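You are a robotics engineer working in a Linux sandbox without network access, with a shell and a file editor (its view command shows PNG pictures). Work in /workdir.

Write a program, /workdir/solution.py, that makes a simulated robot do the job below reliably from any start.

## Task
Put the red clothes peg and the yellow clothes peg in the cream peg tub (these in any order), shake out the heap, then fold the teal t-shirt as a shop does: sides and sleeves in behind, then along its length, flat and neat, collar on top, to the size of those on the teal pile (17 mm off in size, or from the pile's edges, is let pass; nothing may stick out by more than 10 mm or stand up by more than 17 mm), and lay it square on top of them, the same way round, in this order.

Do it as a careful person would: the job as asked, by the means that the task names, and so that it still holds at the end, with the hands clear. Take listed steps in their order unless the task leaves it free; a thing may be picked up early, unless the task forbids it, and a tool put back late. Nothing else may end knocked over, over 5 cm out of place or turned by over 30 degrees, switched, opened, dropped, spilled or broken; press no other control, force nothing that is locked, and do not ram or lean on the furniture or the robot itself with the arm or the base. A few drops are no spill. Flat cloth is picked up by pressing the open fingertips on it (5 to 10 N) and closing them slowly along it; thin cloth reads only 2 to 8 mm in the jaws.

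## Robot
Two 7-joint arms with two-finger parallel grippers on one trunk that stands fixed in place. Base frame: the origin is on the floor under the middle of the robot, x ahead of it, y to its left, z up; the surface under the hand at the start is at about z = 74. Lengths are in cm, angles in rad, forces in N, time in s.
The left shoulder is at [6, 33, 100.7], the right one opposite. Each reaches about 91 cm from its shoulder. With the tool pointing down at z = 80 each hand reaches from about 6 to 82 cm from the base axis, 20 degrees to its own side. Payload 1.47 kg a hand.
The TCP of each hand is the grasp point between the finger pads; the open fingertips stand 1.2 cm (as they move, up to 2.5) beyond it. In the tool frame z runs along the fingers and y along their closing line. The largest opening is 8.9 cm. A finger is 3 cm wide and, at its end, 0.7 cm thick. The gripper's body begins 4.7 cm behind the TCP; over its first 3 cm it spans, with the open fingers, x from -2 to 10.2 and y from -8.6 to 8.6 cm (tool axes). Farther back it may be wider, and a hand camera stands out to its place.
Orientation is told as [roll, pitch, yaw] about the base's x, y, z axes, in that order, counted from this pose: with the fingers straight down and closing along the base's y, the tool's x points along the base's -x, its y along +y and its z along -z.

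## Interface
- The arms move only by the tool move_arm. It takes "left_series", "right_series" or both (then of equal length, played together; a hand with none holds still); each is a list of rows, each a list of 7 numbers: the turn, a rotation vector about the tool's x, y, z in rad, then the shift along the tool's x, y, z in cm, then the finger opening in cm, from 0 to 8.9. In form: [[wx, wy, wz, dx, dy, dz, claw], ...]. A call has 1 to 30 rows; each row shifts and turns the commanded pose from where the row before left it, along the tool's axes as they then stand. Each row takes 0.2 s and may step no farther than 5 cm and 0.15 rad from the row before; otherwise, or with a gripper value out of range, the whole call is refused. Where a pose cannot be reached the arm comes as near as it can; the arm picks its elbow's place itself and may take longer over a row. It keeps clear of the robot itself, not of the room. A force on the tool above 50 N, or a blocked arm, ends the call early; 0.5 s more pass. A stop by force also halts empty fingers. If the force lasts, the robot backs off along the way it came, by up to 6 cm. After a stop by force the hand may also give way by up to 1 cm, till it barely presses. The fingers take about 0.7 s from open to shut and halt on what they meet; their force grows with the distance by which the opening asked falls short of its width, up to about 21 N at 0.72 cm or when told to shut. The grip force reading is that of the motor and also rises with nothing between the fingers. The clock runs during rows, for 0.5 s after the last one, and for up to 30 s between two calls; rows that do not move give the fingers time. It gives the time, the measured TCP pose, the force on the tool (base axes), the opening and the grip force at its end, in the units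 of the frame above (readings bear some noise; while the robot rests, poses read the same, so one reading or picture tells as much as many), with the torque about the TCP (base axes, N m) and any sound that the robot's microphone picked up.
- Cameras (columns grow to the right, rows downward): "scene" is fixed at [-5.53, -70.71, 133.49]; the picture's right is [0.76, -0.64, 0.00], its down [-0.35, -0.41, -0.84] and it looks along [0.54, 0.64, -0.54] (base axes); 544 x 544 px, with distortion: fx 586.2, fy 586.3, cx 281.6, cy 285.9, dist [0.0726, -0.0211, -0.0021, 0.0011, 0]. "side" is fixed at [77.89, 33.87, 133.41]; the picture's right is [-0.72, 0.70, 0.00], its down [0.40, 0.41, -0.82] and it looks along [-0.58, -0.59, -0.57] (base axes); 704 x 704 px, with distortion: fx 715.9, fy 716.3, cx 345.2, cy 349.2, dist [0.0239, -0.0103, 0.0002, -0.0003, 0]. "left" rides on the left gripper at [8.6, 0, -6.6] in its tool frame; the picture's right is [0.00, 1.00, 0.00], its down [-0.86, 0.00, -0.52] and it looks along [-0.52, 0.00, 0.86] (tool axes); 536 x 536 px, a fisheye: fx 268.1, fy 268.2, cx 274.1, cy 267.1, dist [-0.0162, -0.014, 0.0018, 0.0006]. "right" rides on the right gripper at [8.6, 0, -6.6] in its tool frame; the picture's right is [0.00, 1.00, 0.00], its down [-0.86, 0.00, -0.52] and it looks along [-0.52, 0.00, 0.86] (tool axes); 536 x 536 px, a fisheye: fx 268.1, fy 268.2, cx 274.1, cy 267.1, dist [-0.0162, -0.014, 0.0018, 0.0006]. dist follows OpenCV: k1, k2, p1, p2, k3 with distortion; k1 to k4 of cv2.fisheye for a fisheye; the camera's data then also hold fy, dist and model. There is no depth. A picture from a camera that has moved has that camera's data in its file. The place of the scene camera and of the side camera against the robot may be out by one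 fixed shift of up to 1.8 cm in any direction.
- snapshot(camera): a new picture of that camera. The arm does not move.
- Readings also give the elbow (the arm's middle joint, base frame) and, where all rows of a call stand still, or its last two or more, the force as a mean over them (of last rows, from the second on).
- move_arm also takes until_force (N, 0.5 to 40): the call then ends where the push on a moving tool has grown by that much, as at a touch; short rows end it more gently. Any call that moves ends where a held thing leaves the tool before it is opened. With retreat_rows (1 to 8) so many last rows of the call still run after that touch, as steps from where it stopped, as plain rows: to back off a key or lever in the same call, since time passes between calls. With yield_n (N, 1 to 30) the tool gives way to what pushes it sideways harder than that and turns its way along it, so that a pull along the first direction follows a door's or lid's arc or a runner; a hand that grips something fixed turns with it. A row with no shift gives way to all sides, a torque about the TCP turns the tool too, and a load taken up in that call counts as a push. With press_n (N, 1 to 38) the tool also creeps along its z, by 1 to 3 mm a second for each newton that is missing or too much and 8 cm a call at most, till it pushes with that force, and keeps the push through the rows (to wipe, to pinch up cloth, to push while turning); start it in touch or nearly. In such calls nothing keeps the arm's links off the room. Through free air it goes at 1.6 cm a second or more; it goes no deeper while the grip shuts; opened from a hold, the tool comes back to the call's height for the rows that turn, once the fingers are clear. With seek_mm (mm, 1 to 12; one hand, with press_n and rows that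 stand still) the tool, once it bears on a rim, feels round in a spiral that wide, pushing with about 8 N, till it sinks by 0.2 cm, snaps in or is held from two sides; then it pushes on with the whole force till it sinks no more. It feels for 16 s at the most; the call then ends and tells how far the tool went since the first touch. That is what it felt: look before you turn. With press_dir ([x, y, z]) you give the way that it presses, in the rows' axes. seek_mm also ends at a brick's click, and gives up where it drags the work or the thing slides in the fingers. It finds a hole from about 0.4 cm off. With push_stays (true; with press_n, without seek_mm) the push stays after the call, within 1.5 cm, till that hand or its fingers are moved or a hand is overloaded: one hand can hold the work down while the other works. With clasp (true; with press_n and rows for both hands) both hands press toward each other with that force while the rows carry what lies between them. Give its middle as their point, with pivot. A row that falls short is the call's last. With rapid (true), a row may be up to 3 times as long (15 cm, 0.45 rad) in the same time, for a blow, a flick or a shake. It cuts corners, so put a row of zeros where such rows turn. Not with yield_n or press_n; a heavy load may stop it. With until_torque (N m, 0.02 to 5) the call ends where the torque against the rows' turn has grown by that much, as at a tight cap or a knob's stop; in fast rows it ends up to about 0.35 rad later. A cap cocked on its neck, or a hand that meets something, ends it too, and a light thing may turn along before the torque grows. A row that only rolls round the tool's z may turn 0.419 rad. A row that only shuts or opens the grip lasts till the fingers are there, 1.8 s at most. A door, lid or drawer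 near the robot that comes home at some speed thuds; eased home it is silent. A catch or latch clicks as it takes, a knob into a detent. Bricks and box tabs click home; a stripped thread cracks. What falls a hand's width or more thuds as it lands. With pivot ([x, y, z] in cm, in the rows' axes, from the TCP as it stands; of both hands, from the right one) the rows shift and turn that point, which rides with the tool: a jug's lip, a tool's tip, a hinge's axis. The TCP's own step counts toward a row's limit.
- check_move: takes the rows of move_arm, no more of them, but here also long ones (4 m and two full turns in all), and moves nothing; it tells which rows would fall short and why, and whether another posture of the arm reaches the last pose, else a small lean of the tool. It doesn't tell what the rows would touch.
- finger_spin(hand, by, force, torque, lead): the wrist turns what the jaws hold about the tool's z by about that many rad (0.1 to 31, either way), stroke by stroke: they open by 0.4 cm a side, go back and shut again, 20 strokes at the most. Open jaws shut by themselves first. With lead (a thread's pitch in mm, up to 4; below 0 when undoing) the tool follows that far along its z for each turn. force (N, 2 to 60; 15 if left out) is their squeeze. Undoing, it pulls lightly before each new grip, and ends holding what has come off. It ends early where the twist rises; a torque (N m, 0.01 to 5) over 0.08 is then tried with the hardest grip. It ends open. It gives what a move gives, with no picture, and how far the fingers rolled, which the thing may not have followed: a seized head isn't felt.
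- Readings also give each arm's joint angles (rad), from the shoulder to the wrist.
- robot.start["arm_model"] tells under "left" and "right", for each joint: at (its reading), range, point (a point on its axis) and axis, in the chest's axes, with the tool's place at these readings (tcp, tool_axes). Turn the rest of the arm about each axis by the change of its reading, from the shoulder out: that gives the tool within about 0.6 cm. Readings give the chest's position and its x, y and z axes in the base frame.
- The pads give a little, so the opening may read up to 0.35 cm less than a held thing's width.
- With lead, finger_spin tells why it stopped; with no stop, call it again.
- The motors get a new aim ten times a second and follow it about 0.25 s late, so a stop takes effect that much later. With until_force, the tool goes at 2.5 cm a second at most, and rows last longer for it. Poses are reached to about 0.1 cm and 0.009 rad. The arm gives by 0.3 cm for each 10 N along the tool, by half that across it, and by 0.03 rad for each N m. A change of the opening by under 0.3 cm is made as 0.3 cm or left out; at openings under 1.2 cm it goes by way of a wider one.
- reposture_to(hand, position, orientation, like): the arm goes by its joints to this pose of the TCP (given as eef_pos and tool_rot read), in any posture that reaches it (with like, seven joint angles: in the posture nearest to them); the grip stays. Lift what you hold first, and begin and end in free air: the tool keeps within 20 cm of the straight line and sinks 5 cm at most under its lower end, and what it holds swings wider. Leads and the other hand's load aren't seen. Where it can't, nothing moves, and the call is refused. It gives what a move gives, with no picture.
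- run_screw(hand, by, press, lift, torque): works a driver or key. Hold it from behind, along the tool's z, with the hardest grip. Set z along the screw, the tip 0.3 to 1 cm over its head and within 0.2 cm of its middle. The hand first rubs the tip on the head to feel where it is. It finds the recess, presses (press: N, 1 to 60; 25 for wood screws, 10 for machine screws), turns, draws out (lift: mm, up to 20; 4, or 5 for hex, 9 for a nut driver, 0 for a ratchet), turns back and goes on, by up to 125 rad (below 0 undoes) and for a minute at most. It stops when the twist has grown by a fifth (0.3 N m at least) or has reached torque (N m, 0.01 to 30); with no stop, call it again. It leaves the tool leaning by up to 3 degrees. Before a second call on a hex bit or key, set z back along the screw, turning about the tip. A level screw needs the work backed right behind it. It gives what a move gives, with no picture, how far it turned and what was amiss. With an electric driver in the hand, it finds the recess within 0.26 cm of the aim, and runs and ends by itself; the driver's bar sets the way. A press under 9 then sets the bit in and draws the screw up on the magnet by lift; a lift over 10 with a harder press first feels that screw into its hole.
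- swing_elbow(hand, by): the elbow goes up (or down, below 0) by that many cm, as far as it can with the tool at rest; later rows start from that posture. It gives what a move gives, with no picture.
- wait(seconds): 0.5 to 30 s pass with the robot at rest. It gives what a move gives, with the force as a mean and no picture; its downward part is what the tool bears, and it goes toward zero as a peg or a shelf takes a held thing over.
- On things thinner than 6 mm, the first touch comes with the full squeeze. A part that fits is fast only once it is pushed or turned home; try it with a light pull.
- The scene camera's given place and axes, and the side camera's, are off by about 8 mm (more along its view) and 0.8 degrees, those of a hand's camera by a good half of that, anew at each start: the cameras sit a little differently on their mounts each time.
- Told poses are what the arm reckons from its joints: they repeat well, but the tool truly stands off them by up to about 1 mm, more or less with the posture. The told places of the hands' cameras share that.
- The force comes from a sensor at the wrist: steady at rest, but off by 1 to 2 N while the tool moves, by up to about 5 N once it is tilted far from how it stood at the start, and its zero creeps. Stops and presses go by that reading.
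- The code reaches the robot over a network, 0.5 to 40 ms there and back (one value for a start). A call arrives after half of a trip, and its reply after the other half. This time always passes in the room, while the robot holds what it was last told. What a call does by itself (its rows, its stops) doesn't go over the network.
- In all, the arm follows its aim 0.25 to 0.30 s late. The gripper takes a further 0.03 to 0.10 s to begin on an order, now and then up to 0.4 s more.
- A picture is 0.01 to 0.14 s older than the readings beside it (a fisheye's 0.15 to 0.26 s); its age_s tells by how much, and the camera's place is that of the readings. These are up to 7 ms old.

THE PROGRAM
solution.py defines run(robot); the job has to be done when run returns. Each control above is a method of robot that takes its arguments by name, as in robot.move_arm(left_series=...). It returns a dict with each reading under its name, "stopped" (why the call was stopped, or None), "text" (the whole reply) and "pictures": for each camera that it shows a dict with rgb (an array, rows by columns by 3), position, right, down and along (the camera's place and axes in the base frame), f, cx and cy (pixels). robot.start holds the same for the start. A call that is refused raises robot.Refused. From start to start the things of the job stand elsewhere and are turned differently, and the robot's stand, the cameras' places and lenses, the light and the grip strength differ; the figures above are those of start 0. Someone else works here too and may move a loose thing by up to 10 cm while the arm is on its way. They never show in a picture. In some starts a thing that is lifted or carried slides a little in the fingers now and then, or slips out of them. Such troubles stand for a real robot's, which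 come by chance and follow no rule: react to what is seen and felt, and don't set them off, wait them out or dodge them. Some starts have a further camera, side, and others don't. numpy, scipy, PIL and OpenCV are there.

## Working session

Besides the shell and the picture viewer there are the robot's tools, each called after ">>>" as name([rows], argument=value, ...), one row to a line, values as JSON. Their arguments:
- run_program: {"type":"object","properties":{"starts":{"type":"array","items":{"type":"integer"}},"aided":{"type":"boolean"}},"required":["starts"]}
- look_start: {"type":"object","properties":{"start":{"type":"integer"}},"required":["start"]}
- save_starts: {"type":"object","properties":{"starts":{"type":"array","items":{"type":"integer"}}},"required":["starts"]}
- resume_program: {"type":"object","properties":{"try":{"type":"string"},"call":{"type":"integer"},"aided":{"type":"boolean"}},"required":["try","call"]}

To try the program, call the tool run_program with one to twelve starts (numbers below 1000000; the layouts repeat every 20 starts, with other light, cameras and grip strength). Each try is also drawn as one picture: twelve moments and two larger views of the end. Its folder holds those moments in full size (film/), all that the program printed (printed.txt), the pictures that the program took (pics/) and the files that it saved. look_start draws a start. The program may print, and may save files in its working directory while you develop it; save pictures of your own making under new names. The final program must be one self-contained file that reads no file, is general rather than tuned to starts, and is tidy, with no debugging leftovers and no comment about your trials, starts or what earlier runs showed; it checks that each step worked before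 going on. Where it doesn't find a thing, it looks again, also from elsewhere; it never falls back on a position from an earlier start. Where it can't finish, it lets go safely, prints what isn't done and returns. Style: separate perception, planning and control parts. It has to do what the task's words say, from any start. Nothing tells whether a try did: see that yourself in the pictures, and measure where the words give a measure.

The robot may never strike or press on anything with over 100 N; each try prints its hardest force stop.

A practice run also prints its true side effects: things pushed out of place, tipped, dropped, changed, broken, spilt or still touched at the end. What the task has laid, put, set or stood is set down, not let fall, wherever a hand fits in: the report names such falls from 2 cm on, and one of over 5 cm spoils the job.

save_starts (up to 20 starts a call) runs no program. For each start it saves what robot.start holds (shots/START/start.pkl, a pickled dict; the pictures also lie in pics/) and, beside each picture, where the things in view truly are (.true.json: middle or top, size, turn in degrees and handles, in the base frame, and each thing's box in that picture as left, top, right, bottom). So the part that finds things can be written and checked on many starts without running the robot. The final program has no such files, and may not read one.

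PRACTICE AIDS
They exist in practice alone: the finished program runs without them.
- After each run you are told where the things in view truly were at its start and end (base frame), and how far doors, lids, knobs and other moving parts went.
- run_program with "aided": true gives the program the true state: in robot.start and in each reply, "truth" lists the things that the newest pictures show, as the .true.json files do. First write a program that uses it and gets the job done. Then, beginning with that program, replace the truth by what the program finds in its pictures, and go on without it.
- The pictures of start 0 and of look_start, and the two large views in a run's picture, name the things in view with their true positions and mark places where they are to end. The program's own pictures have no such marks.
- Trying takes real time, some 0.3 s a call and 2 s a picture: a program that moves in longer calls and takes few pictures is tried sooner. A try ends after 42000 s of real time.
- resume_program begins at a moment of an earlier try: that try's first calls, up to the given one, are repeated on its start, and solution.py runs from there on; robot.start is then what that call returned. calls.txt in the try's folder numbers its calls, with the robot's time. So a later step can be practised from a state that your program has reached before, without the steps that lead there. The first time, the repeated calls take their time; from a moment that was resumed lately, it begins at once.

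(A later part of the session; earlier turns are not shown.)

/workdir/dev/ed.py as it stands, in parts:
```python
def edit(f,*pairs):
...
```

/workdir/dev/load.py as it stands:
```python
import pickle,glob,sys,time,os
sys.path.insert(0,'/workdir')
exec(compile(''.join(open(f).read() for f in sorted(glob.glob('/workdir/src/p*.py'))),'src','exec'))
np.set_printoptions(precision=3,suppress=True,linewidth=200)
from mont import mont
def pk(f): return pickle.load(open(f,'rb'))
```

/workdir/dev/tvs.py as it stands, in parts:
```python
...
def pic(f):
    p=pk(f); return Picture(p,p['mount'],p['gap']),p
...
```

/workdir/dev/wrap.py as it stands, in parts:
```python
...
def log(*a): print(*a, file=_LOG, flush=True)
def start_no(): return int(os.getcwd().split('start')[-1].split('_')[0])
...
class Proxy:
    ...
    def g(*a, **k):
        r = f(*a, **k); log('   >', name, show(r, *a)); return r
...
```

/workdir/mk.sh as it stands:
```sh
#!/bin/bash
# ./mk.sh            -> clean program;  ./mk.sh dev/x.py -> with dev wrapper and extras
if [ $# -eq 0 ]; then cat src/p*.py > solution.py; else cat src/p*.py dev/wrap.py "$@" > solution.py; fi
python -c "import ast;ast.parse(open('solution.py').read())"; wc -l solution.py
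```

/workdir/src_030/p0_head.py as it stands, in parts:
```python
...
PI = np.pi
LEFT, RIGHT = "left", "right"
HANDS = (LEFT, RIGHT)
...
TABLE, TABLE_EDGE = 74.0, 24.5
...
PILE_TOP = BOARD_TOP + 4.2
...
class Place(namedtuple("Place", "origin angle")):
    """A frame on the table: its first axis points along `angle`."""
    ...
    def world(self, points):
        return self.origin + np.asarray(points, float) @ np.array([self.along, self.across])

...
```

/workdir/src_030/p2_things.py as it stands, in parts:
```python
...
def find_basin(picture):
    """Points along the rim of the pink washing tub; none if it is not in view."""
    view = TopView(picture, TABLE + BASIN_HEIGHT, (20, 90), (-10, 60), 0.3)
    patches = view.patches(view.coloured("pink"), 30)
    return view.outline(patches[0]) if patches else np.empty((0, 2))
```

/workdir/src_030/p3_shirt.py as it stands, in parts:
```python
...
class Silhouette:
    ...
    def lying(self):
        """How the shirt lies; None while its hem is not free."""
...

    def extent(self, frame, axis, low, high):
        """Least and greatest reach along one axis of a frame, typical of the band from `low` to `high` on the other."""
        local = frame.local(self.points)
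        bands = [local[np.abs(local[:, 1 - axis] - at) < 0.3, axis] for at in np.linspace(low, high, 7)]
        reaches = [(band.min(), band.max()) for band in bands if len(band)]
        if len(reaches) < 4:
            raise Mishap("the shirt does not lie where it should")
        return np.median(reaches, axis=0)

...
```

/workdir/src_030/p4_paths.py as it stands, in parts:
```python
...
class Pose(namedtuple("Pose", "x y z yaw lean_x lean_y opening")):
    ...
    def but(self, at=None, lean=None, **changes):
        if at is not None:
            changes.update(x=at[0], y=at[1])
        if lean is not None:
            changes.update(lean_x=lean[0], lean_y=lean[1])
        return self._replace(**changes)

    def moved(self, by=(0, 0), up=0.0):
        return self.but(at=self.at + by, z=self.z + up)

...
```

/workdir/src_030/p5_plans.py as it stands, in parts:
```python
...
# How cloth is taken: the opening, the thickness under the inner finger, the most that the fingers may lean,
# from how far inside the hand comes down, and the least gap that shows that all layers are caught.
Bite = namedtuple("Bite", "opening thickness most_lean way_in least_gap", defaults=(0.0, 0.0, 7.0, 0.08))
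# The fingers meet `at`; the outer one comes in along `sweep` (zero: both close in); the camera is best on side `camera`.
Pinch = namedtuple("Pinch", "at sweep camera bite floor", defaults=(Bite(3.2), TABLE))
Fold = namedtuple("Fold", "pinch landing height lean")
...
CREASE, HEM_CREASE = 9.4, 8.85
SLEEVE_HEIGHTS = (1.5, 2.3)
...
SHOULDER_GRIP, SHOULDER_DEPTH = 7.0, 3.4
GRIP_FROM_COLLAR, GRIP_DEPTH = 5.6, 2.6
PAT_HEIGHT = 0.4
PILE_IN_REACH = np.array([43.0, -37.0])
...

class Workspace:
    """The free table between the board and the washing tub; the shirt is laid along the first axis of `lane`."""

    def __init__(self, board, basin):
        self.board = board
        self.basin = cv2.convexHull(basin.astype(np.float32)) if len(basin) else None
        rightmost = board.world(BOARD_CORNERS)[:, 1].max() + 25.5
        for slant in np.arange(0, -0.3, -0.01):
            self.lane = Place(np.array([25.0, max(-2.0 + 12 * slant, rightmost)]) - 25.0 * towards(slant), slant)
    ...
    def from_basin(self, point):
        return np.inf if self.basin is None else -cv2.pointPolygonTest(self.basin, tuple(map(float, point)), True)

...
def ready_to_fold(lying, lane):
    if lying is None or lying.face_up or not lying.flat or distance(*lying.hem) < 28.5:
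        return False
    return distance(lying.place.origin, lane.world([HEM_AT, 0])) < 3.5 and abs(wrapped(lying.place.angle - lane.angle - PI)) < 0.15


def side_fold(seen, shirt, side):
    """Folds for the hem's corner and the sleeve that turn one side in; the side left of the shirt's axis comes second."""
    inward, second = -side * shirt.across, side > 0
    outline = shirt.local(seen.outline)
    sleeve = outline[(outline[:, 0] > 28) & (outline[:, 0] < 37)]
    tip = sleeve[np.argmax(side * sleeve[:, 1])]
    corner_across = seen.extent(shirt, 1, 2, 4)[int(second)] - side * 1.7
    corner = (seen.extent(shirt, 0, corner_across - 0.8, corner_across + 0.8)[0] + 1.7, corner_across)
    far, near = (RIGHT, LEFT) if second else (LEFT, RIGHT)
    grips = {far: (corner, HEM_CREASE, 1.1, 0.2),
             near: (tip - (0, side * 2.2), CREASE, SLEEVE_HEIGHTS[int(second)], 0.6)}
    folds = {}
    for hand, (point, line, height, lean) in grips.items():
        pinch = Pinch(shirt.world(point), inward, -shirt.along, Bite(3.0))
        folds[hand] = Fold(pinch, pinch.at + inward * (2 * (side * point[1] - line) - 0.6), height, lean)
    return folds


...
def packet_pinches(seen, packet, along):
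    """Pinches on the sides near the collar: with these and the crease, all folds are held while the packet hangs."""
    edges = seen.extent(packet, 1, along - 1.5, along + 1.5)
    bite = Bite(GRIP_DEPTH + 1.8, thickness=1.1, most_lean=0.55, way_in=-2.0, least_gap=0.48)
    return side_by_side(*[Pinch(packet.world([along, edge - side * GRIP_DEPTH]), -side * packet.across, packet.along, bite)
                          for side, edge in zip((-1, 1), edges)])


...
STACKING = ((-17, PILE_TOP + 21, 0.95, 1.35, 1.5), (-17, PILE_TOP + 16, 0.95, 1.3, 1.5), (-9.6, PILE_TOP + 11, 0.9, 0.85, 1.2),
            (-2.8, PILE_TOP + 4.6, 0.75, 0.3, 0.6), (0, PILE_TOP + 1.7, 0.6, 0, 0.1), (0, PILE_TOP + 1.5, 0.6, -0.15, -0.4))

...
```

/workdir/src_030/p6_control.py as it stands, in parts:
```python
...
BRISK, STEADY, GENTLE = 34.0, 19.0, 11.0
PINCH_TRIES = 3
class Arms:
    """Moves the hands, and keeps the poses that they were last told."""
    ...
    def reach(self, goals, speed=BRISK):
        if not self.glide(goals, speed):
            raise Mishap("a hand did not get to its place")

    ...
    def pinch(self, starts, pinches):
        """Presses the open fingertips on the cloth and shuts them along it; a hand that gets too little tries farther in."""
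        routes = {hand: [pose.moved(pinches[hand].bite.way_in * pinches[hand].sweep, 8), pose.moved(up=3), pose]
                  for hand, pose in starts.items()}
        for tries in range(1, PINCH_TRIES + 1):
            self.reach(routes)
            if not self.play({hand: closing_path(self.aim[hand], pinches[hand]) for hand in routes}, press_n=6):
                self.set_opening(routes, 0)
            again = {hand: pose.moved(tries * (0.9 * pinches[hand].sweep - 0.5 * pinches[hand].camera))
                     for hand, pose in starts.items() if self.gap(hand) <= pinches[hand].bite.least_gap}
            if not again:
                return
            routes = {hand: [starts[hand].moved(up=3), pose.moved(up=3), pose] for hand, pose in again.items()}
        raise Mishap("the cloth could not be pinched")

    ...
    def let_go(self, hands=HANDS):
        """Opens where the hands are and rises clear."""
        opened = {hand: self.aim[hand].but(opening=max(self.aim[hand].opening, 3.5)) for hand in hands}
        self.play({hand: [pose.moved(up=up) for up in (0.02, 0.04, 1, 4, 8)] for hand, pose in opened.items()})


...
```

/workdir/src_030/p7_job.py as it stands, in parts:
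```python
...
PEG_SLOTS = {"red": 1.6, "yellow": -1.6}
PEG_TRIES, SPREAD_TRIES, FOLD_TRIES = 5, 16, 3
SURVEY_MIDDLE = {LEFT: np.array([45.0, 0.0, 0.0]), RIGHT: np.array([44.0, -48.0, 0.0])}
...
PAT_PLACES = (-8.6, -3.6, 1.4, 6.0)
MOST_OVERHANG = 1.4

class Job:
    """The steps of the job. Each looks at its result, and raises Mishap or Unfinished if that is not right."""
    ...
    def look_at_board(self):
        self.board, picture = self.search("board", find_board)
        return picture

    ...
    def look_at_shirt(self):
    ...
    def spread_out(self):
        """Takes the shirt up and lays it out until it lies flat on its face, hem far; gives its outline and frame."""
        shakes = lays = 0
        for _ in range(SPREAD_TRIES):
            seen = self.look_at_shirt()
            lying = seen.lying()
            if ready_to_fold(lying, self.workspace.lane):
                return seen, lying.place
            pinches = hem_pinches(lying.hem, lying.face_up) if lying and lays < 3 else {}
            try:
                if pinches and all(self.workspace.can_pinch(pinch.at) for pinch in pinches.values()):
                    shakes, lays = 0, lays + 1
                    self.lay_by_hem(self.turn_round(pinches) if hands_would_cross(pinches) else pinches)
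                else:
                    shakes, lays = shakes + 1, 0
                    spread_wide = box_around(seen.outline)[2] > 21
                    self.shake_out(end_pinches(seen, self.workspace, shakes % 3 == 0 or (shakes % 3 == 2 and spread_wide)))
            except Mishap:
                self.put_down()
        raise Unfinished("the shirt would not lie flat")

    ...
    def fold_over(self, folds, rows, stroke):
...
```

```bash
cd /workdir; python - <<'E'
exec(open('dev/ed.py').read())
edit('src/p3_shirt.py',('''    def extent(self, frame, axis, low, high):''','''    def shoulders_smooth(self, shirt):
        """Whether both shoulders slope gently; a pleat beside a sleeve makes the outline drop steeply."""
        middle = self.extent(shirt, 1, 12, 22).mean()
        reaches = [[self.extent(shirt, 0, middle + side * out - 0.6, middle + side * out + 0.6)[1] for out in (9.4, 14.0)]
                   for side in (-1, 1)]
        return max(inner - outer for inner, outer in reaches) < 2.45

    def extent(self, frame, axis, low, high):'''))
edit('src/p5_plans.py',
('''# from how far inside the hand comes down, and the least gap that shows that all layers are caught.''','''# from how far inside and above the hand comes in, and the least gap that shows that all layers are caught.'''),
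('defaults=(0.0, 0.0, 7.0, 0.08))','defaults=(0.0, 0.0, (7, 8), 0.08))'),
('GRIP_FROM_COLLAR, GRIP_DEPTH = 5.6, 2.6','GRIP_FROM_COLLAR, GRIP_DEPTH = 5.6, 2.5'),
('PAT_HEIGHT = 0.4','PAT_HEIGHT = 0.25'),
('way_in=-2.0,','way_in=(-2, 8),'),
('(0, PILE_TOP + 1.5, 0.6, -0.15, -0.4))','(0, PILE_TOP + 1.5, 0.6, -0.28, -1.0))'),
('''    """Folds for the hem's corner and the sleeve that turn one side in; the side left of the shirt's axis comes second."""
''','''    """Folds for the hem's corner and the sleeve that turn one side in; the side left of the shirt's axis comes second.

    The near hand comes in low, under the other arm.
    """
'''),
('''    grips = {far: (corner, HEM_CREASE, 1.1, 0.2),
             near: (tip - (0, side * 2.2), CREASE, SLEEVE_HEIGHTS[int(second)], 0.6)}
''','''    grips = {far: (corner, (0, 14), HEM_CREASE, 1.1, 0.2),
             near: (tip - (0, side * 2.2), (11, 5), CREASE, SLEEVE_HEIGHTS[int(second)], 0.6)}
'''),
('''    for hand, (point, line, height, lean) in grips.items():
        pinch = Pinch(shirt.world(point), inward, -shirt.along, Bite(3.0))''','''    for hand, (point, way_in, line, height, lean) in grips.items():
        pinch = Pinch(shirt.world(point), inward, -shirt.along, Bite(3.0, way_in=way_in))'''),
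('''class Workspace:''','''def coming_in(start, pinch):
    inside, above = pinch.bite.way_in
    return start.moved(inside * pinch.sweep, above)


class Workspace:'''))
edit('src/p6_control.py',
('''        routes = {hand: [pose.moved(pinches[hand].bite.way_in * pinches[hand].sweep, 8), pose.moved(up=3), pose]
                  for hand, pose in starts.items()}
        for tries in range(1, PINCH_TRIES + 1):
            self.reach(routes)
''','''        self.reach({hand: coming_in(pose, pinches[hand]) for hand, pose in starts.items()})
        routes = {hand: [pose.moved(up=3), pose] for hand, pose in starts.items()}
        for tries in range(1, PINCH_TRIES + 1):
            self.reach(routes, STEADY)
'''))
edit('src/p7_job.py',
('PEG_TRIES, SPREAD_TRIES, FOLD_TRIES = 5, 16, 3','PEG_TRIES, SPREAD_TRIES, LAY_TRIES, FOLD_TRIES = 5, 16, 4, 3'),
('''            if ready_to_fold(lying, self.workspace.lane):
''','''            if ready_to_fold(lying, self.workspace.lane) and (lays == LAY_TRIES or seen.shoulders_smooth(lying.place)):
'''),
('if lying and lays < 3 else {}','if lying and lays < LAY_TRIES else {}'),
('MOST_OVERHANG = 1.4','MOST_OVERHANG = 1.45'))
E
cat > dev/dry5.py <<'E'
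Proxy.close_ups = False
Proxy.outside = lambda s, t: None
Arms.holding = lambda s: [h for h in HANDS if s.aim[h].opening == 0]
_play = Arms.play
def _dry_play(s, paths, **o):
    o.pop('press_n', None)
    return _play(s, paths, **o)
Arms.play = _dry_play
Arms.gap = (lambda g: lambda s, h: .7 if getattr(s, 'aim', {}).get(h) is not None and s.aim[h].opening == 0 else g(s, h))(Arms.gap)
CASES = [((68.3, 2.0), (40.3, 15.0), -.152), ((69, 8.6), (41.6, 15.4), -.095), ((69.5, 2.7), (42, 15.3), -.146), ((70.5, 1.0), (43, 16.5), -.2)]
def main(p):
    job = Job(p); job.look_at_board(); job.board_home = job.board; job.look_at_shirt(); log('lane', job.workspace.lane)
    k = ORDER.index(start_no()); lean = (0, 0, 0.2, 0.2)[k]
    for L, R, ang in CASES[k % 2::2]:
        shirt = Place(np.zeros(2), PI + ang); inward = shirt.across; folds = {}
        for hand, at, way_in, d, height, ln in ((LEFT, L, (0, 14), 10, 1.1, .2), (RIGHT, R, (11, 5), 21, 1.5, .6)):
            pinch = Pinch(np.array(at) + 1.5 * inward, inward, -shirt.along, Bite(3.0, way_in=way_in), TABLE + .3)
            folds[hand] = Fold(pinch, pinch.at + inward * d, height + 6, ln)
        pp = Workspace.pinch_poses
        def leaned(s, pinches):
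            r = pp(s, pinches); r[RIGHT] = r[RIGHT].but(lean=r[RIGHT].lean - shirt.along * lean); return r
        Workspace.pinch_poses = leaned
        log('CASE', L, R, lean)
        try: job.fold_over(folds, 10, 2)
        except Mishap: job.arms.let_go(); job.look_at_shirt()
        Workspace.pinch_poses = pp
ORDER = [18, 38, 58, 78]
BUDGET = 900
E
./mk.sh dev/dry5.py; python dev/mock.py 18; tail -5 /tmp/mock_start18/log.txt | cut -c1-200
```

```text
1512 solution.py
#21 t=28.0 rt=0 n=6 fold_over/look_at_shirt L[45.0, 11.0, 112.0] F[0.0, 0.0, 0.0] g8.9 e[10, 28, 130] R[45.0, -15.0, 112.0] F[0.0, 0.0, 0.0] g8.9 e[7, -23, 129]  
#22 t=28.0 rt=0 reposture right [-1.312, -0.461, 0.73, 2.149, 0.309, 1.358, 2.436] -> [-1.312, -0.461, 0.73, 2.149, 0.309, 1.358, 2.436] [7.01, -22.89, 128.69] [0. 0. 0.]
#23 snap left fold_over/look_at_shirt 
#24 snap right fold_over/look_at_shirt 
END 1
```

>>> run_program(starts=[18,38,58,78], aided=true)

```text
start 18: the program ran to its end; ended at 40 s after 26 calls; force stops 0; side effects: none; picture: runs/031_start18/film.png
truly, at the start (base frame, cm): red clothes peg middle [41.1, -43.3, 75.6], turned -83.0 degrees; peg tub top [52.7, -45.8, 75.2], turned -87.0 degrees; yellow clothes peg middle [41.3, -48.8, 75.6], turned -83.0 degrees; teal t-shirt middle [48.1, -12.3, 77.0], its own corners (two of the hem, then the upper outer ends) [[55.2, -11.5, 74.2], [49.7, -12.1, 74.1], [44.5, -2.1, 74.1], [54.1, -19.8, 74.1]], the middle of its top edge [39.5, -9.6, 74.4], 20% lying open; folded teal t-shirt middle [46.0, -64.2, 77.9], turned -86.0 degrees; plywood shirt board middle [46.2, -57.6, 74.4], turned -87.0 degrees; folded teal t-shirt middle [47.2, -63.6, 75.8], turned -89.0 degrees; cream peg tub middle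 [52.7, -45.8, 76.8], turned -87.0 degrees
truly, at the end (base frame, cm): red clothes peg middle [41.1, -43.3, 75.6], turned -83.0 degrees; peg tub top [52.7, -45.8, 75.2], turned -87.0 degrees; yellow clothes peg middle [41.3, -48.8, 75.6], turned -83.0 degrees; teal t-shirt middle [48.1, -12.3, 77.0], its own corners (two of the hem, then the upper outer ends) [[55.2, -11.5, 74.2], [49.7, -12.1, 74.1], [44.5, -2.1, 74.1], [54.1, -19.8, 74.1]], the middle of its top edge [39.5, -9.6, 74.4], 20% lying open; cream peg tub middle [52.7, -45.8, 76.8], turned -87.0 degrees

start 38: the program ran to its end; ended at 30 s after 20 calls; force stops 1, the hardest at 136 N; side effects: none; picture: runs/031_start38/film.png
truly, at the start (base frame, cm): red clothes peg middle [41.1, -43.3, 75.6], turned -83.0 degrees; peg tub top [52.7, -45.7, 75.2], turned -87.0 degrees; yellow clothes peg middle [41.3, -48.8, 75.6], turned -83.0 degrees; teal t-shirt middle [48.1, -12.2, 77.0], its own corners (two of the hem, then the upper outer ends) [[55.2, -11.5, 74.2], [49.7, -12.1, 74.1], [44.5, -2.1, 74.1], [54.1, -19.8, 74.1]], the middle of its top edge [39.5, -9.6, 74.4], 20% lying open; folded teal t-shirt middle [46.0, -64.2, 77.9], turned -86.0 degrees; cream peg tub middle [52.7, -45.7, 76.8], turned -87.0 degrees; plywood shirt board middle [46.2, -57.5, 74.4], turned -87.0 degrees; folded teal t-shirt middle [47.3, -63.6, 75.8], turned -89.0 degrees
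truly, at the end (base frame, cm): red clothes peg middle [41.1, -43.3, 75.6], turned -83.0 degrees; peg tub top [52.7, -45.7, 75.2], turned -87.0 degrees; yellow clothes peg middle [41.3, -48.8, 75.6], turned -83.0 degrees; teal t-shirt middle [48.1, -12.2, 77.0], its own corners (two of the hem, then the upper outer ends) [[55.2, -11.5, 74.2], [49.7, -12.1, 74.1], [44.5, -2.1, 74.1], [54.1, -19.8, 74.1]], the middle of its top edge [39.5, -9.6, 74.4], 20% lying open; cream peg tub middle [52.7, -45.7, 76.8], turned -87.0 degrees

start 58: the program ran to its end; ended at 40 s after 24 calls; force stops 0; side effects: none; picture: runs/031_start58/film.png
truly, at the start (base frame, cm): red clothes peg middle [41.1, -43.3, 75.6], turned -83.0 degrees; peg tub top [52.7, -45.7, 75.2], turned -87.0 degrees; yellow clothes peg middle [41.3, -48.8, 75.6], turned -83.0 degrees; teal t-shirt middle [48.1, -12.2, 77.0], its own corners (two of the hem, then the upper outer ends) [[55.2, -11.5, 74.2], [49.7, -12.1, 74.1], [44.5, -2.1, 74.1], [54.1, -19.8, 74.1]], the middle of its top edge [39.5, -9.6, 74.4], 20% lying open; folded teal t-shirt middle [46.0, -64.2, 77.9], turned -86.0 degrees; plywood shirt board middle [46.2, -57.5, 74.4], turned -87.0 degrees; cream peg tub middle [52.7, -45.7, 76.8], turned -87.0 degrees; folded teal t-shirt middle [47.3, -63.6, 75.8], turned -89.0 degrees
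truly, at the end (base frame, cm): red clothes peg middle [41.1, -43.3, 75.6], turned -83.0 degrees; peg tub top [52.7, -45.7, 75.2], turned -87.0 degrees; yellow clothes peg middle [41.3, -48.8, 75.6], turned -83.0 degrees; teal t-shirt middle [48.1, -12.2, 77.0], its own corners (two of the hem, then the upper outer ends) [[55.2, -11.5, 74.2], [49.7, -12.1, 74.1], [44.5, -2.1, 74.1], [54.1, -19.8, 74.1]], the middle of its top edge [39.5, -9.6, 74.4], 20% lying open; cream peg tub middle [52.7, -45.7, 76.8], turned -87.0 degrees

start 78: the program ran to its end; ended at 41 s after 22 calls; force stops 0; side effects: none; picture: runs/031_start78/film.png
truly, at the start (base frame, cm): red clothes peg middle [41.1, -43.3, 75.6], turned -83.0 degrees; peg tub top [52.7, -45.7, 75.2], turned -87.0 degrees; yellow clothes peg middle [41.3, -48.8, 75.6], turned -83.0 degrees; teal t-shirt middle [48.1, -12.2, 77.0], its own corners (two of the hem, then the upper outer ends) [[55.2, -11.5, 74.2], [49.7, -12.1, 74.1], [44.5, -2.1, 74.1], [54.1, -19.8, 74.1]], the middle of its top edge [39.5, -9.6, 74.4], 20% lying open; folded teal t-shirt middle [46.0, -64.2, 77.9], turned -86.0 degrees; cream peg tub middle [52.7, -45.7, 76.8], turned -87.0 degrees; plywood shirt board middle [46.2, -57.5, 74.4], turned -87.0 degrees; folded teal t-shirt middle [47.3, -63.6, 75.8], turned -89.0 degrees
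truly, at the end (base frame, cm): red clothes peg middle [41.1, -43.3, 75.6], turned -83.0 degrees; peg tub top [52.7, -45.7, 75.2], turned -87.0 degrees; yellow clothes peg middle [41.3, -48.8, 75.6], turned -83.0 degrees; teal t-shirt middle [48.1, -12.2, 77.0], its own corners (two of the hem, then the upper outer ends) [[55.2, -11.5, 74.2], [49.7, -12.1, 74.1], [44.5, -2.1, 74.1], [54.1, -19.8, 74.1]], the middle of its top edge [39.5, -9.6, 74.4], 20% lying open
```

```bash
cd /workdir; for s in 18 38 58 78; do echo == $s; grep -v "snap\|find_board" runs/031_start$s/log.txt | cut -c1-480; done
```

```text
== 18
#1 t=3.6 rt=9 n=15 look_at_board L[42.0, 18.0, 111.9] F[0.1, 0.0, 0.2] g8.87 e[3, 34, 130] R[41.4, -48.0, 105.4] F[0.2, -0.1, 0.2] g8.87 e[2, -31, 130]  
#3 t=5.6 rt=4 n=6 look_at_shirt L[45.0, 12.9, 112.0] F[0.1, 0.1, 0.3] g8.87 e[7, 32, 130] R[44.9, -12.9, 112.0] F[0.0, -0.4, -0.1] g8.87 e[7, -30, 130]  
#4 t=7.1 rt=4 reposture right [-0.195, -0.148, 0.607, 1.731, 0.086, 1.536, 0.401] -> [0.45, -0.119, 0.021, 1.731, 0.005, 1.531, 0.471] [7.48, -32.1, 130.39] [0.04 0.   0.04]
lane Place(origin=array([0.36, 0.19]), angle=np.float64(-0.17))
CASE (68.3, 2.0) (40.3, 15.0) 0
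#7 t=9.2 rt=6 n=6 fold_over L[68.2, 2.2, 91.3] F[0.2, 0.0, 0.0] g2.99 e[29, 22, 116] R[38.6, 4.0, 82.2] F[0.1, 0.2, 0.0] g2.96 e[16, -24, 127]  
#8 t=10.5 rt=4 n=4 fold_over L[68.3, 2.1, 77.3] F[0.0, 0.0, 0.5] g2.99 e[31, 21, 111] R[40.2, 14.9, 77.2] F[0.0, 0.0, 0.2] g2.96 e[20, -17, 121]  
#9 t=12.4 rt=7 n=7 fold_over L[68.0, 0.8, 77.3] F[0.1, 0.2, 0.3] g0.0 e[31, 21, 110] R[40.0, 13.6, 77.2] F[-0.1, -0.1, -0.1] g0.0 e[20, -17, 122]  
#10 t=15.6 rt=14 n=11 fold_over L[65.9, -9.8, 83.5] F[0.4, 0.3, 0.3] g0.0 e[29, 17, 112] R[36.6, -8.7, 83.6] F[0.5, 0.0, 0.2] g0.0 e[5, -30, 130]  
#11 t=17.8 rt=7 n=8 fold_over L[65.2, -13.5, 91.4] F[-0.1, 0.0, -0.4] g2.49 e[28, 18, 113] R[36.2, -11.5, 91.9] F[0.1, 0.2, 0.2] g2.49 e[-2, -27, 129]  
#12 t=19.7 rt=7 n=6 fold_over/look_at_shirt L[44.9, 5.6, 111.9] F[0.1, 0.2, 0.7] g8.87 e[11, 30, 130] R[45.0, -20.3, 112.0] F[0.0, 0.0, -0.2] g8.87 e[4, -29, 130]  
#13 t=20.8 rt=3 reposture left [0.267, 0.009, 0.349, 1.593, -0.005, 1.538, 0.614] -> [0.269, 0.012, 0.349, 1.592, -0.007, 1.539, 0.614] [10.6, 29.9, 129.91] [ 0.02 -0.03 -0.05]
#14 t=22.4 rt=5 reposture right [-0.419, -0.276, 0.616, 1.829, 0.155, 1.538, 0.175] -> [0.302, -0.22, 0.014, 1.838, -0.002, 1.52, 0.318] [4.81, -33.3, 130.4] [-0.04  0.02 -0.06]
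CASE (69.5, 2.7) (42, 15.3) 0
#17 t=24.4 rt=6 n=6 fold_over L[69.4, 2.8, 91.3] F[0.5, 0.1, 0.3] g3.04 e[30, 23, 114] R[40.3, 4.5, 82.5] F[0.0, -0.2, 0.1] g3.04 e[17, -24, 127]  
#18 t=26.7 rt=6 n=4 fold_over L[69.6, 2.6, 77.4] F[0.1, 0.1, 0.1] g3.04 e[34, 26, 106] R[41.9, 15.3, 77.4] F[0.1, -0.2, 0.1] g3.04 e[22, -17, 120]  
#19 t=28.6 rt=5 n=7 fold_over L[69.3, 1.4, 77.4] F[0.0, 0.2, 0.3] g0.0 e[34, 25, 106] R[41.7, 14.0, 77.4] F[0.2, -0.5, 0.1] g0.0 e[22, -18, 121]  
#20 t=31.4 rt=9 n=11 fold_over L[67.3, -9.0, 83.5] F[0.1, 0.2, 0.3] g0.0 e[31, 20, 109] R[38.3, -8.6, 83.5] F[0.5, -0.5, -0.1] g0.0 e[7, -29, 130]  
#21 t=33.5 rt=6 n=8 fold_over L[66.5, -12.8, 91.5] F[-0.6, -0.7, -0.5] g2.49 e[31, 20, 110] R[38.0, -11.4, 92.0] F[0.1, 0.0, -0.2] g2.49 e[-1, -24, 128]  
#22 t=35.4 rt=5 n=6 fold_over/look_at_shirt L[44.9, 5.3, 111.8] F[0.0, 0.1, 0.1] g8.87 e[15, 35, 129] R[45.2, -20.8, 111.9] F[0.1, -0.1, -0.4] g8.87 e[4, -27, 130]  
#23 t=38.0 rt=7 reposture left [-0.805, 0.255, 1.62, 1.588, -0.26, 1.566, 0.819] -> [0.449, 0.016, 0.175, 1.59, -0.007, 1.536, 0.623] [10.7, 29.7, 129.9] [ 0.04 -0.05 -0.02]
#24 t=39.7 rt=5 reposture right [-0.59, -0.307, 0.735, 1.826, 0.206, 1.552, 0.119] -> [0.281, -0.213, 0.017, 1.833, 0.005, 1.527, 0.304] [4.9, -33.19, 130.4] [-0.03 -0.02 -0.08]
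END 130
== 38
#1 t=3.8 rt=10 n=15 look_at_board L[42.0, 18.0, 111.9] F[-0.2, -0.3, 0.0] g8.88 e[3, 34, 130] R[41.4, -48.0, 105.4] F[0.0, 0.1, 0.0] g8.88 e[3, -30, 130]  
#3 t=5.8 rt=5 n=6 look_at_shirt L[45.0, 13.0, 112.0] F[-0.3, -0.1, 0.0] g8.88 e[7, 32, 130] R[45.0, -12.9, 112.0] F[-0.1, 0.3, -0.4] g8.88 e[6, -30, 130]  
#4 t=7.4 rt=5 reposture right [-0.272, -0.155, 0.675, 1.731, 0.094, 1.532, 0.393] -> [0.473, -0.12, 0.002, 1.737, 0.0, 1.525, 0.476] [7.49, -32.22, 130.39] [-0.02 -0.03 -0.01]
lane Place(origin=array([ 0.28, -0.06]), angle=np.float64(-0.15))
CASE (69, 8.6) (41.6, 15.4) 0
#7 t=9.5 rt=5 n=6 fold_over L[69.1, 8.7, 91.3] F[0.2, 0.0, 0.7] g2.95 e[29, 25, 117] R[40.5, 4.4, 82.2] F[-0.1, -0.2, -0.1] g3.04 e[17, -23, 127]  
#8 t=10.9 rt=3 n=4 fold_over L[68.9, 8.5, 79.4] F[-0.1, -0.8, 1.1] g2.95 e[31, 24, 114] R[41.4, 15.0, 79.0] F[-0.3, 0.3, -1.1] g3.04 e[21, -17, 121] stopped in row 4 (left hand): the force on the tool passed its limit at 136 N (the reading stops so far: 1, the hardest at 136 N
   !! Mishap ('a hand did not get to its place',) ['fold_over']
#9 t=13.1 rt=7 n=5 - L[68.9, 8.5, 87.2] F[0.2, -0.2, -0.9] g3.49 e[31, 27, 116] R[41.3, 14.9, 87.0] F[0.2, 0.0, -0.2] g3.51 e[19, -19, 124]  stops so far: 1, the hardest at 136 N
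#10 t=15.4 rt=5 n=7 look_at_shirt L[45.0, 6.3, 112.1] F[-0.2, -0.4, 0.1] g8.88 e[10, 30, 130] R[44.8, -20.0, 111.9] F[-0.4, -0.1, 0.2] g8.68 e[5, -34, 130]  stops so far: 1, the hardest at 136 N
#11 t=16.9 rt=4 reposture left [-0.105, -0.002, 0.707, 1.602, -0.002, 1.541, 0.599] -> [-0.105, 0.002, 0.707, 1.599, -0.002, 1.543, 0.599] [10.41, 30.0, 130.0] [ 0.04  0.01 -0.04]
CASE (70.5, 1.0) (43, 16.5) 0
#14 t=18.9 rt=5 n=6 fold_over L[70.3, 1.1, 91.4] F[-0.1, -0.8, 0.4] g2.95 e[32, 24, 113] R[40.7, 5.6, 82.2] F[-0.2, -0.1, 0.0] g2.95 e[18, -23, 126]  stops so far: 1, the hardest at 136 N
#15 t=21.7 rt=9 n=4 fold_over L[70.5, 1.0, 79.1] F[-0.1, -0.2, -0.1] g2.95 e[35, 27, 103] R[42.8, 15.3, 79.5] F[-0.1, 0.0, -0.1] g2.95 e[22, -17, 120]  right hand out of reach, approached as far as the arm can: row 3 (row 3: the arm would meet the other arm; short by 1.1 cm and 0.0 rad) | stops so far: 1, the hardest at 136 N
   !! Mishap ('a hand did not get to its place',) ['fold_over']
#16 t=24.5 rt=6 n=5 - L[70.4, 1.1, 82.1] F[-0.2, 0.1, -0.1] g3.49 e[35, 27, 103] R[42.9, 15.4, 83.5] F[0.0, 0.3, 0.0] g3.49 e[21, -18, 122]  left hand out of reach, approached as far as the arm can: row 4 (row 4: the arm would meet the other arm; short by 1.0 cm and 0.0 rad) | stops so far: 1, the hardest at 136 N
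#17 t=26.6 rt=6 n=8 look_at_shirt L[45.0, 6.2, 111.9] F[0.0, -0.1, -0.3] g8.68 e[30, 40, 117] R[44.8, -19.7, 112.0] F[0.0, -0.1, -0.4] g8.72 e[5, -34, 130]  stops so far: 1, the hardest at 136 N
#18 t=29.7 rt=8 reposture left [-0.457, 1.063, 2.089, 1.51, -1.03, 2.053, 1.328] -> [0.433, 0.002, 0.171, 1.6, -0.005, 1.539, 0.604] [10.4, 30.0, 130.02] [ 0.   -0.02  0.05]
END 91
== 58
#1 t=3.6 rt=9 n=15 look_at_board L[42.0, 18.0, 111.9] F[0.3, -0.3, -0.2] g8.88 e[4, 36, 130] R[41.4, -48.0, 105.4] F[0.0, 0.1, 0.2] g8.88 e[3, -29, 130]  
#3 t=6.4 rt=6 n=6 look_at_shirt L[45.0, 13.0, 112.0] F[0.2, -0.1, 0.0] g8.88 e[8, 33, 130] R[45.0, -13.1, 111.9] F[0.1, 0.0, -0.1] g8.88 e[6, -29, 130]  
#4 t=9.0 rt=6 reposture right [-0.443, -0.185, 0.815, 1.735, 0.133, 1.534, 0.363] -> [0.475, -0.12, 0.0, 1.738, -0.003, 1.525, 0.48] [7.49, -32.2, 130.39] [-0.01  0.01 -0.01]
lane Place(origin=array([0.36, 0.19]), angle=np.float64(-0.17))
CASE (68.3, 2.0) (40.3, 15.0) 0.2
#7 t=10.9 rt=4 n=6 fold_over L[68.2, 2.1, 91.2] F[0.0, 0.0, 0.0] g3.04 e[28, 21, 116] R[38.1, 4.3, 82.3] F[0.2, -0.1, -0.1] g3.0 e[15, -25, 128]  
#8 t=12.4 rt=3 n=4 fold_over L[68.3, 2.0, 77.2] F[0.0, -0.1, 0.1] g3.04 e[31, 20, 111] R[39.7, 15.1, 77.2] F[0.2, 0.0, -0.3] g3.0 e[20, -17, 122]  
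#9 t=14.4 rt=6 n=7 fold_over L[68.1, 0.7, 77.2] F[-0.1, 0.0, 0.1] g0.0 e[31, 19, 110] R[39.5, 13.7, 77.2] F[0.0, 0.2, 0.0] g0.0 e[19, -18, 122]  
#10 t=17.7 rt=10 n=11 fold_over L[65.9, -9.6, 83.5] F[0.2, 0.0, 0.3] g0.0 e[27, 15, 112] R[36.5, -8.6, 83.5] F[0.3, 0.4, -0.4] g0.0 e[4, -27, 130]  
#11 t=20.1 rt=6 n=8 fold_over L[65.3, -13.4, 91.7] F[0.3, -0.2, -0.1] g2.48 e[27, 17, 114] R[36.2, -11.5, 92.0] F[0.0, -0.2, -0.1] g2.52 e[-4, -20, 126]  
#12 t=22.1 rt=5 n=6 fold_over/look_at_shirt L[45.0, 5.6, 112.0] F[0.0, 0.1, 0.1] g8.88 e[11, 30, 130] R[45.1, -20.6, 112.0] F[0.0, 0.1, -0.2] g8.88 e[3, -25, 129]  
#13 t=24.0 rt=5 reposture right [-0.789, -0.38, 0.871, 1.822, 0.29, 1.573, 0.045] -> [0.3, -0.215, 0.009, 1.831, -0.002, 1.525, 0.311] [4.89, -33.3, 130.39] [ 0.01  0.01 -0.04]
CASE (69.5, 2.7) (42, 15.3) 0.2
#16 t=26.2 rt=5 n=6 fold_over L[69.3, 2.8, 91.3] F[0.0, 0.4, 0.0] g2.96 e[30, 21, 115] R[39.8, 4.6, 82.4] F[0.1, -0.1, 0.0] g2.96 e[16, -25, 128]  
#17 t=27.6 rt=3 n=4 fold_over L[69.5, 2.7, 77.3] F[0.1, 0.1, -0.2] g2.96 e[32, 20, 109] R[41.3, 15.5, 77.5] F[0.1, -0.4, 0.3] g2.96 e[21, -17, 121]  
#18 t=29.6 rt=4 n=7 fold_over L[69.3, 1.4, 77.4] F[0.1, 0.0, -0.1] g0.0 e[31, 20, 109] R[41.2, 14.2, 77.4] F[-0.1, 0.0, 0.2] g0.0 e[21, -18, 122]  
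#19 t=32.3 rt=12 n=11 fold_over L[67.2, -8.9, 83.4] F[0.4, 0.2, 0.0] g0.0 e[28, 15, 111] R[38.3, -8.6, 83.4] F[0.0, 0.2, -0.2] g0.0 e[15, -44, 127]  
#20 t=35.0 rt=10 n=8 fold_over L[66.6, -12.7, 91.6] F[0.4, -0.3, 0.0] g2.48 e[28, 16, 112] R[37.9, -11.4, 91.9] F[0.3, -0.1, 0.0] g2.48 e[8, -38, 130]  
#21 t=36.9 rt=9 n=6 fold_over/look_at_shirt L[44.9, 5.2, 111.9] F[0.1, -0.1, 0.0] g8.84 e[11, 30, 130] R[45.1, -20.8, 111.9] F[0.1, 0.2, 0.0] g8.84 e[8, -40, 130]  
#22 t=40.3 rt=12 reposture right [-1.861, 0.344, 2.349, 1.833, -0.241, 1.553, 0.522] -> [0.288, -0.218, 0.01, 1.836, 0.005, 1.524, 0.297] [4.81, -33.31, 130.4] [ 0.02 -0.01  0.02]
END 127
== 78
#1 t=3.6 rt=9 n=15 look_at_board L[42.0, 18.0, 112.0] F[-0.1, -0.6, 0.4] g8.88 e[3, 34, 130] R[41.4, -48.1, 105.4] F[-0.1, 0.0, -0.6] g8.88 e[3, -28, 130]  
#3 t=6.5 rt=8 n=6 look_at_shirt L[45.0, 13.0, 111.9] F[0.1, -0.3, 0.1] g8.88 e[7, 32, 130] R[45.0, -13.1, 111.9] F[-0.1, 0.3, -0.5] g8.88 e[5, -27, 130]  
#4 t=9.3 rt=8 reposture right [-0.632, -0.232, 0.96, 1.733, 0.19, 1.545, 0.309] -> [0.461, -0.122, 0.009, 1.738, 0.005, 1.525, 0.471] [7.48, -32.2, 130.41] [0.   0.02 0.  ]
lane Place(origin=array([ 0.28, -0.06]), angle=np.float64(-0.15))
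CASE (69, 8.6) (41.6, 15.4) 0.2
#7 t=11.5 rt=5 n=6 fold_over L[69.0, 8.6, 91.3] F[-0.1, -0.3, 0.0] g3.0 e[29, 24, 117] R[40.0, 4.4, 82.1] F[0.0, 0.0, 0.1] g2.95 e[16, -24, 127]  
#8 t=12.9 rt=4 n=4 fold_over L[69.3, 8.0, 78.6] F[-1.3, -4.6, 15.1] g2.95 e[31, 24, 114] R[41.0, 15.4, 77.1] F[0.0, -0.1, -0.4] g2.95 e[20, -16, 121]  
   !! Mishap ('a hand did not get to its place',) ['fold_over']
#9 t=16.3 rt=10 n=5 - L[69.1, 8.7, 85.3] F[0.1, -0.2, -0.1] g3.53 e[30, 24, 116] R[41.0, 15.3, 85.2] F[-0.3, -0.4, -0.6] g3.48 e[18, -19, 124]  
#10 t=18.5 rt=6 n=7 look_at_shirt L[44.9, 6.2, 111.9] F[0.3, -0.4, -0.3] g8.88 e[10, 30, 130] R[45.0, -19.8, 112.0] F[-0.2, -0.2, -0.6] g8.88 e[5, -33, 130]  
CASE (70.5, 1.0) (43, 16.5) 0.2
#13 t=21.4 rt=6 n=6 fold_over L[70.4, 1.0, 91.5] F[-0.1, -0.1, 0.3] g3.05 e[30, 22, 114] R[40.2, 5.7, 82.2] F[0.1, -0.3, -0.4] g2.95 e[16, -23, 127]  
#14 t=24.2 rt=7 n=4 fold_over L[70.5, 1.0, 77.5] F[0.5, -0.3, 0.4] g3.05 e[35, 27, 103] R[42.4, 16.4, 77.1] F[0.1, -0.3, 0.0] g2.95 e[21, -16, 120]  
#15 t=26.2 rt=9 n=7 fold_over L[70.2, -0.3, 77.5] F[0.4, -0.4, 0.1] g0.0 e[35, 25, 103] R[42.1, 15.2, 77.1] F[0.1, -0.1, -0.6] g0.0 e[21, -16, 121]  
#16 t=29.8 rt=16 n=11 fold_over L[67.6, -10.4, 83.5] F[0.3, -0.3, -0.1] g0.0 e[33, 21, 106] R[38.2, -7.0, 83.6] F[-0.1, 0.2, -0.6] g0.0 e[15, -42, 128]  
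#17 t=32.1 rt=8 n=8 fold_over L[66.9, -14.0, 91.5] F[1.1, 0.9, 0.2] g2.47 e[32, 21, 108] R[37.6, -9.8, 92.0] F[-0.3, 0.5, -0.6] g2.47 e[8, -37, 130]  
#18 t=34.1 rt=5 n=6 fold_over/look_at_shirt L[44.9, 6.6, 111.8] F[0.6, -0.6, 0.3] g8.88 e[25, 41, 122] R[45.0, -19.3, 112.0] F[-0.5, -0.1, -0.5] g8.83 e[8, -39, 130]  
#19 t=37.0 rt=7 reposture left [-0.639, 0.805, 1.927, 1.566, -0.775, 1.827, 1.178] -> [0.368, -0.017, 0.225, 1.628, 0.003, 1.527, 0.592] [9.91, 30.29, 130.11] [0.   0.02 0.03]
#20 t=40.4 rt=11 reposture right [-1.866, 0.305, 2.367, 1.813, -0.213, 1.553, 0.532] -> [0.314, -0.202, 0.021, 1.817, 0.002, 1.531, 0.342] [5.2, -33.12, 130.52] [-0.02  0.03  0.02]
END 129
```

```bash
cd /workdir; ./mk.sh; python - <<'E'
exec(open('/workdir/dev/tvs.py').read().split("if __name__")[0])
for s,f in ((38,'v005'),(78,'v005'),(18,'v005')):
    P,p=pic(f'runs/031_start{s}/{f}_left.pkl'); b=find_basin(P); w=Workspace(Place(*p['board']),b)
    print(s,w.lane,[round(w.from_basin(q),1) for q in ((69,8.6),(68.3,2),(69.5,2.7),(40.3,15),(43,16.5))], b.min(0),b.max(0))
# real runs: least distance from the basin of any low hand pose
import re
for d in sorted(glob.glob('runs/030_start*')+glob.glob('runs/024_start*')):
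    f=[f for f in sorted(glob.glob(d+'/v*_left.pkl')) if 'look_at_shirt' in pk(f)['where']][1]
    P,p=pic(f); w=Workspace(Place(*p['board']),find_basin(P)); best=[]
    for l in open(d+'/log.txt'):
        for m in re.finditer(r' ([LR])\[([-\d.]+), ([-\d.]+), ([-\d.]+)\]',l):
            x,y,z=map(float,m.groups()[1:])
            if z<80: best.append((round(w.from_basin((x,y)),1),l.split()[4],m.group(1),x,y))
    print(d,round(w.lane.angle,2),sorted(best)[:2])
print([t for t in pk('runs/031_start38/v005_left.pkl')['truth']])
P,p=pic('runs/031_start38/v005_left.pkl'); cv2.imwrite('pics/t.png',np.hstack([P.rgb[...,::-1],cv2.resize(cv2.imread('runs/031_start38/pics/000_scene.png'),(536,536))]))
E
```

```text
1401 solution.py
38 Place(origin=array([ 0.281, -0.064]), angle=np.float64(-0.15)) [3.6, 10.2, 9.5, 13.3, 10.6] [53.6 12.2] [75.5 35.3]
78 Place(origin=array([ 0.281, -0.064]), angle=np.float64(-0.15)) [3.9, 10.5, 9.8, 13.3, 10.6] [53.6 12.5] [75.5 34.7]
18 Place(origin=array([0.36, 0.19]), angle=np.float64(-0.17)) [2.8, 9.4, 8.7, 12.7, 10.0] [53.  11.3] [75.8 33.8]
runs/024_start100 0.0 [(8.1, 'fold/fold_over', 'L', 65.5, 13.1), (9.4, 'fold/fold_over', 'L', 65.7, 11.8)]
runs/024_start101 0.0 [(4.9, 'lay_by_hem/take_up', 'L', 50.4, 14.0), (5.2, 'lay_by_hem/take_up', 'L', 49.2, 14.0)]
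runs/024_start102 -0.1 [(6.6, 'fold/fold_over', 'L', 67.5, 8.7), (7.8, 'fold/fold_over', 'L', 67.6, 7.5)]
runs/024_start104 -0.01 [(7.4, 'fold/fold_over', 'L', 66.4, 12.5), (8.7, 'fold/fold_over', 'L', 66.6, 11.2)]
runs/024_start105 -0.02 [(7.4, 'fold/fold_over', 'L', 66.0, 12.1), (8.5, 'fold/fold_over', 'L', 66.1, 11.0)]
runs/024_start108 -0.04 [(7.4, 'fold/fold_over', 'L', 67.8, 10.7), (8.2, 'lay_by_hem/lay_down', 'L', 66.5, 10.1)]
runs/024_start109 0.0 [(7.6, 'fold/fold_over', 'L', 66.7, 12.7), (8.3, 'lay_by_hem/lay_down', 'L', 66.0, 12.0)]
runs/024_start110 0.0 [(8.5, 'turn_round/take_up', 'L', 50.4, 10.1), (8.7, 'turn_round/take_up', 'L', 51.8, 10.1)]
runs/024_start111 -0.09 [(7.2, 'fold/fold_over', 'L', 67.2, 8.7), (8.2, 'lay_by_hem/lay_down', 'L', 66.9, 7.7)]
runs/024_start112 0.0 [(8.4, 'fold/fold_over', 'L', 67.5, 12.3), (9.1, 'lay_by_hem/lay_down', 'L', 66.0, 11.8)]
runs/024_start113 -0.14 [(8.9, 'lay_by_hem/lay_down', 'L', 67.5, 4.2), (9.2, 'fold/fold_over', 'R', 39.7, 15.4)]
runs/024_start117 -0.02 [(6.5, 'fold/fold_over', 'L', 67.1, 12.9), (6.5, 'lay_by_hem/take_up', 'L', 49.5, 13.8)]
runs/030_start120 0.0 [(7.6, 'fold/fold_over', 'L', 66.3, 13.8), (9.0, 'fold/fold_over', 'L', 66.6, 12.4)]
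runs/030_start122 -0.09 [(5.2, 'lay_by_hem/take_up', 'L', 50.5, 11.6), (6.2, 'lay_by_hem/take_up', 'L', 49.2, 11.5)]
runs/030_start123 -0.03 [(5.6, 'turn_round/take_up', 'L', 50.4, 9.9), (5.6, 'turn_round/take_up', 'L', 51.8, 9.9)]
runs/030_start126 0.0 [(8.0, 'fold/fold_over', 'L', 66.4, 13.6), (9.2, 'fold/fold_over', 'L', 66.6, 12.4)]
runs/030_start127 0.0 [(7.3, 'lay_by_hem/take_up', 'L', 50.6, 13.1), (7.7, 'lay_by_hem/take_up', 'L', 49.3, 13.0)]
runs/030_start132 0.0 [(8.3, 'fold/fold_over', 'L', 67.2, 12.4), (9.0, 'lay_by_hem/lay_down', 'L', 66.4, 11.8)]
runs/030_start133 -0.13 [(7.2, 'turn_round/take_up', 'L', 54.1, 8.2), (7.3, 'turn_round/take_up', 'L', 52.7, 8.3)]
runs/030_start134 0.0 [(10.8, 'fold/fold_over', 'L', 68.0, 13.4), (12.1, 'fold/fold_over', 'L', 68.2, 12.1)]
runs/030_start135 0.0 [(10.1, 'fold/fold_over', 'L', 66.3, 13.8), (11.4, 'fold/fold_over', 'L', 66.5, 12.5)]
runs/030_start136 0.0 [(10.4, 'fold/fold_over', 'L', 67.2, 11.9), (10.8, 'lay_by_hem/lay_down', 'L', 66.5, 11.4)]
runs/030_start138 -0.18 [(6.3, 'lay_by_hem/take_up', 'L', 53.8, 5.0), (6.4, 'lay_by_hem/take_up', 'L', 52.5, 5.2)]
runs/030_start139 0.0 [(8.3, 'fold/fold_over', 'L', 66.7, 12.9), (9.6, 'fold/fold_over', 'L', 66.9, 11.6)]
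[{'name': 'red clothes peg', 'centre': [41.1, -43.3, 75.6], 'size': [1.7, 7.2, 1.6], 'yaw': -83.0, 'tilt': 0, 'foot_top_z': [74.8, 76.4]}, {'name': 'peg tub', 'top': [52.7, -45.7, 75.2], 'size': [8.9, 8.9], 'yaw': -87.0}, {'name': 'yellow clothes peg', 'centre': [41.3, -48.8, 75.6], 'size': [1.7, 7.2, 1.6], 'yaw': -83.0, 'tilt': 0, 'foot_top_z': [74.8, 76.4]}, {'name': 'teal t-shirt', 'centre': [48.1, -12.2, 77.0], 'corners': [[38.5, -7.9, 74.2], [49.5, -21.1, 74.9], [58.9, -12.4, 75.1], [44.1, -0.9, 74.8]], 'top_z': 83.8, 'own_corners': [[55.2, -11.5, 74.2], [49.7, -12.1, 74.1], [44.5, -2.1, 74.1], [54.1, -19.8, 74.1]], 'lies_open': 0.2, 'neck': [39.5, -9.6, 74.4]}, {'name': 'pink washing tub', 'centre': [67.9, 22.6, 77.5], 'size': [29.5, 22.2, 7.0], 'yaw': -2.0, 'tilt': 0, 'foot_top_z': [74.0, 81.0]}]
```

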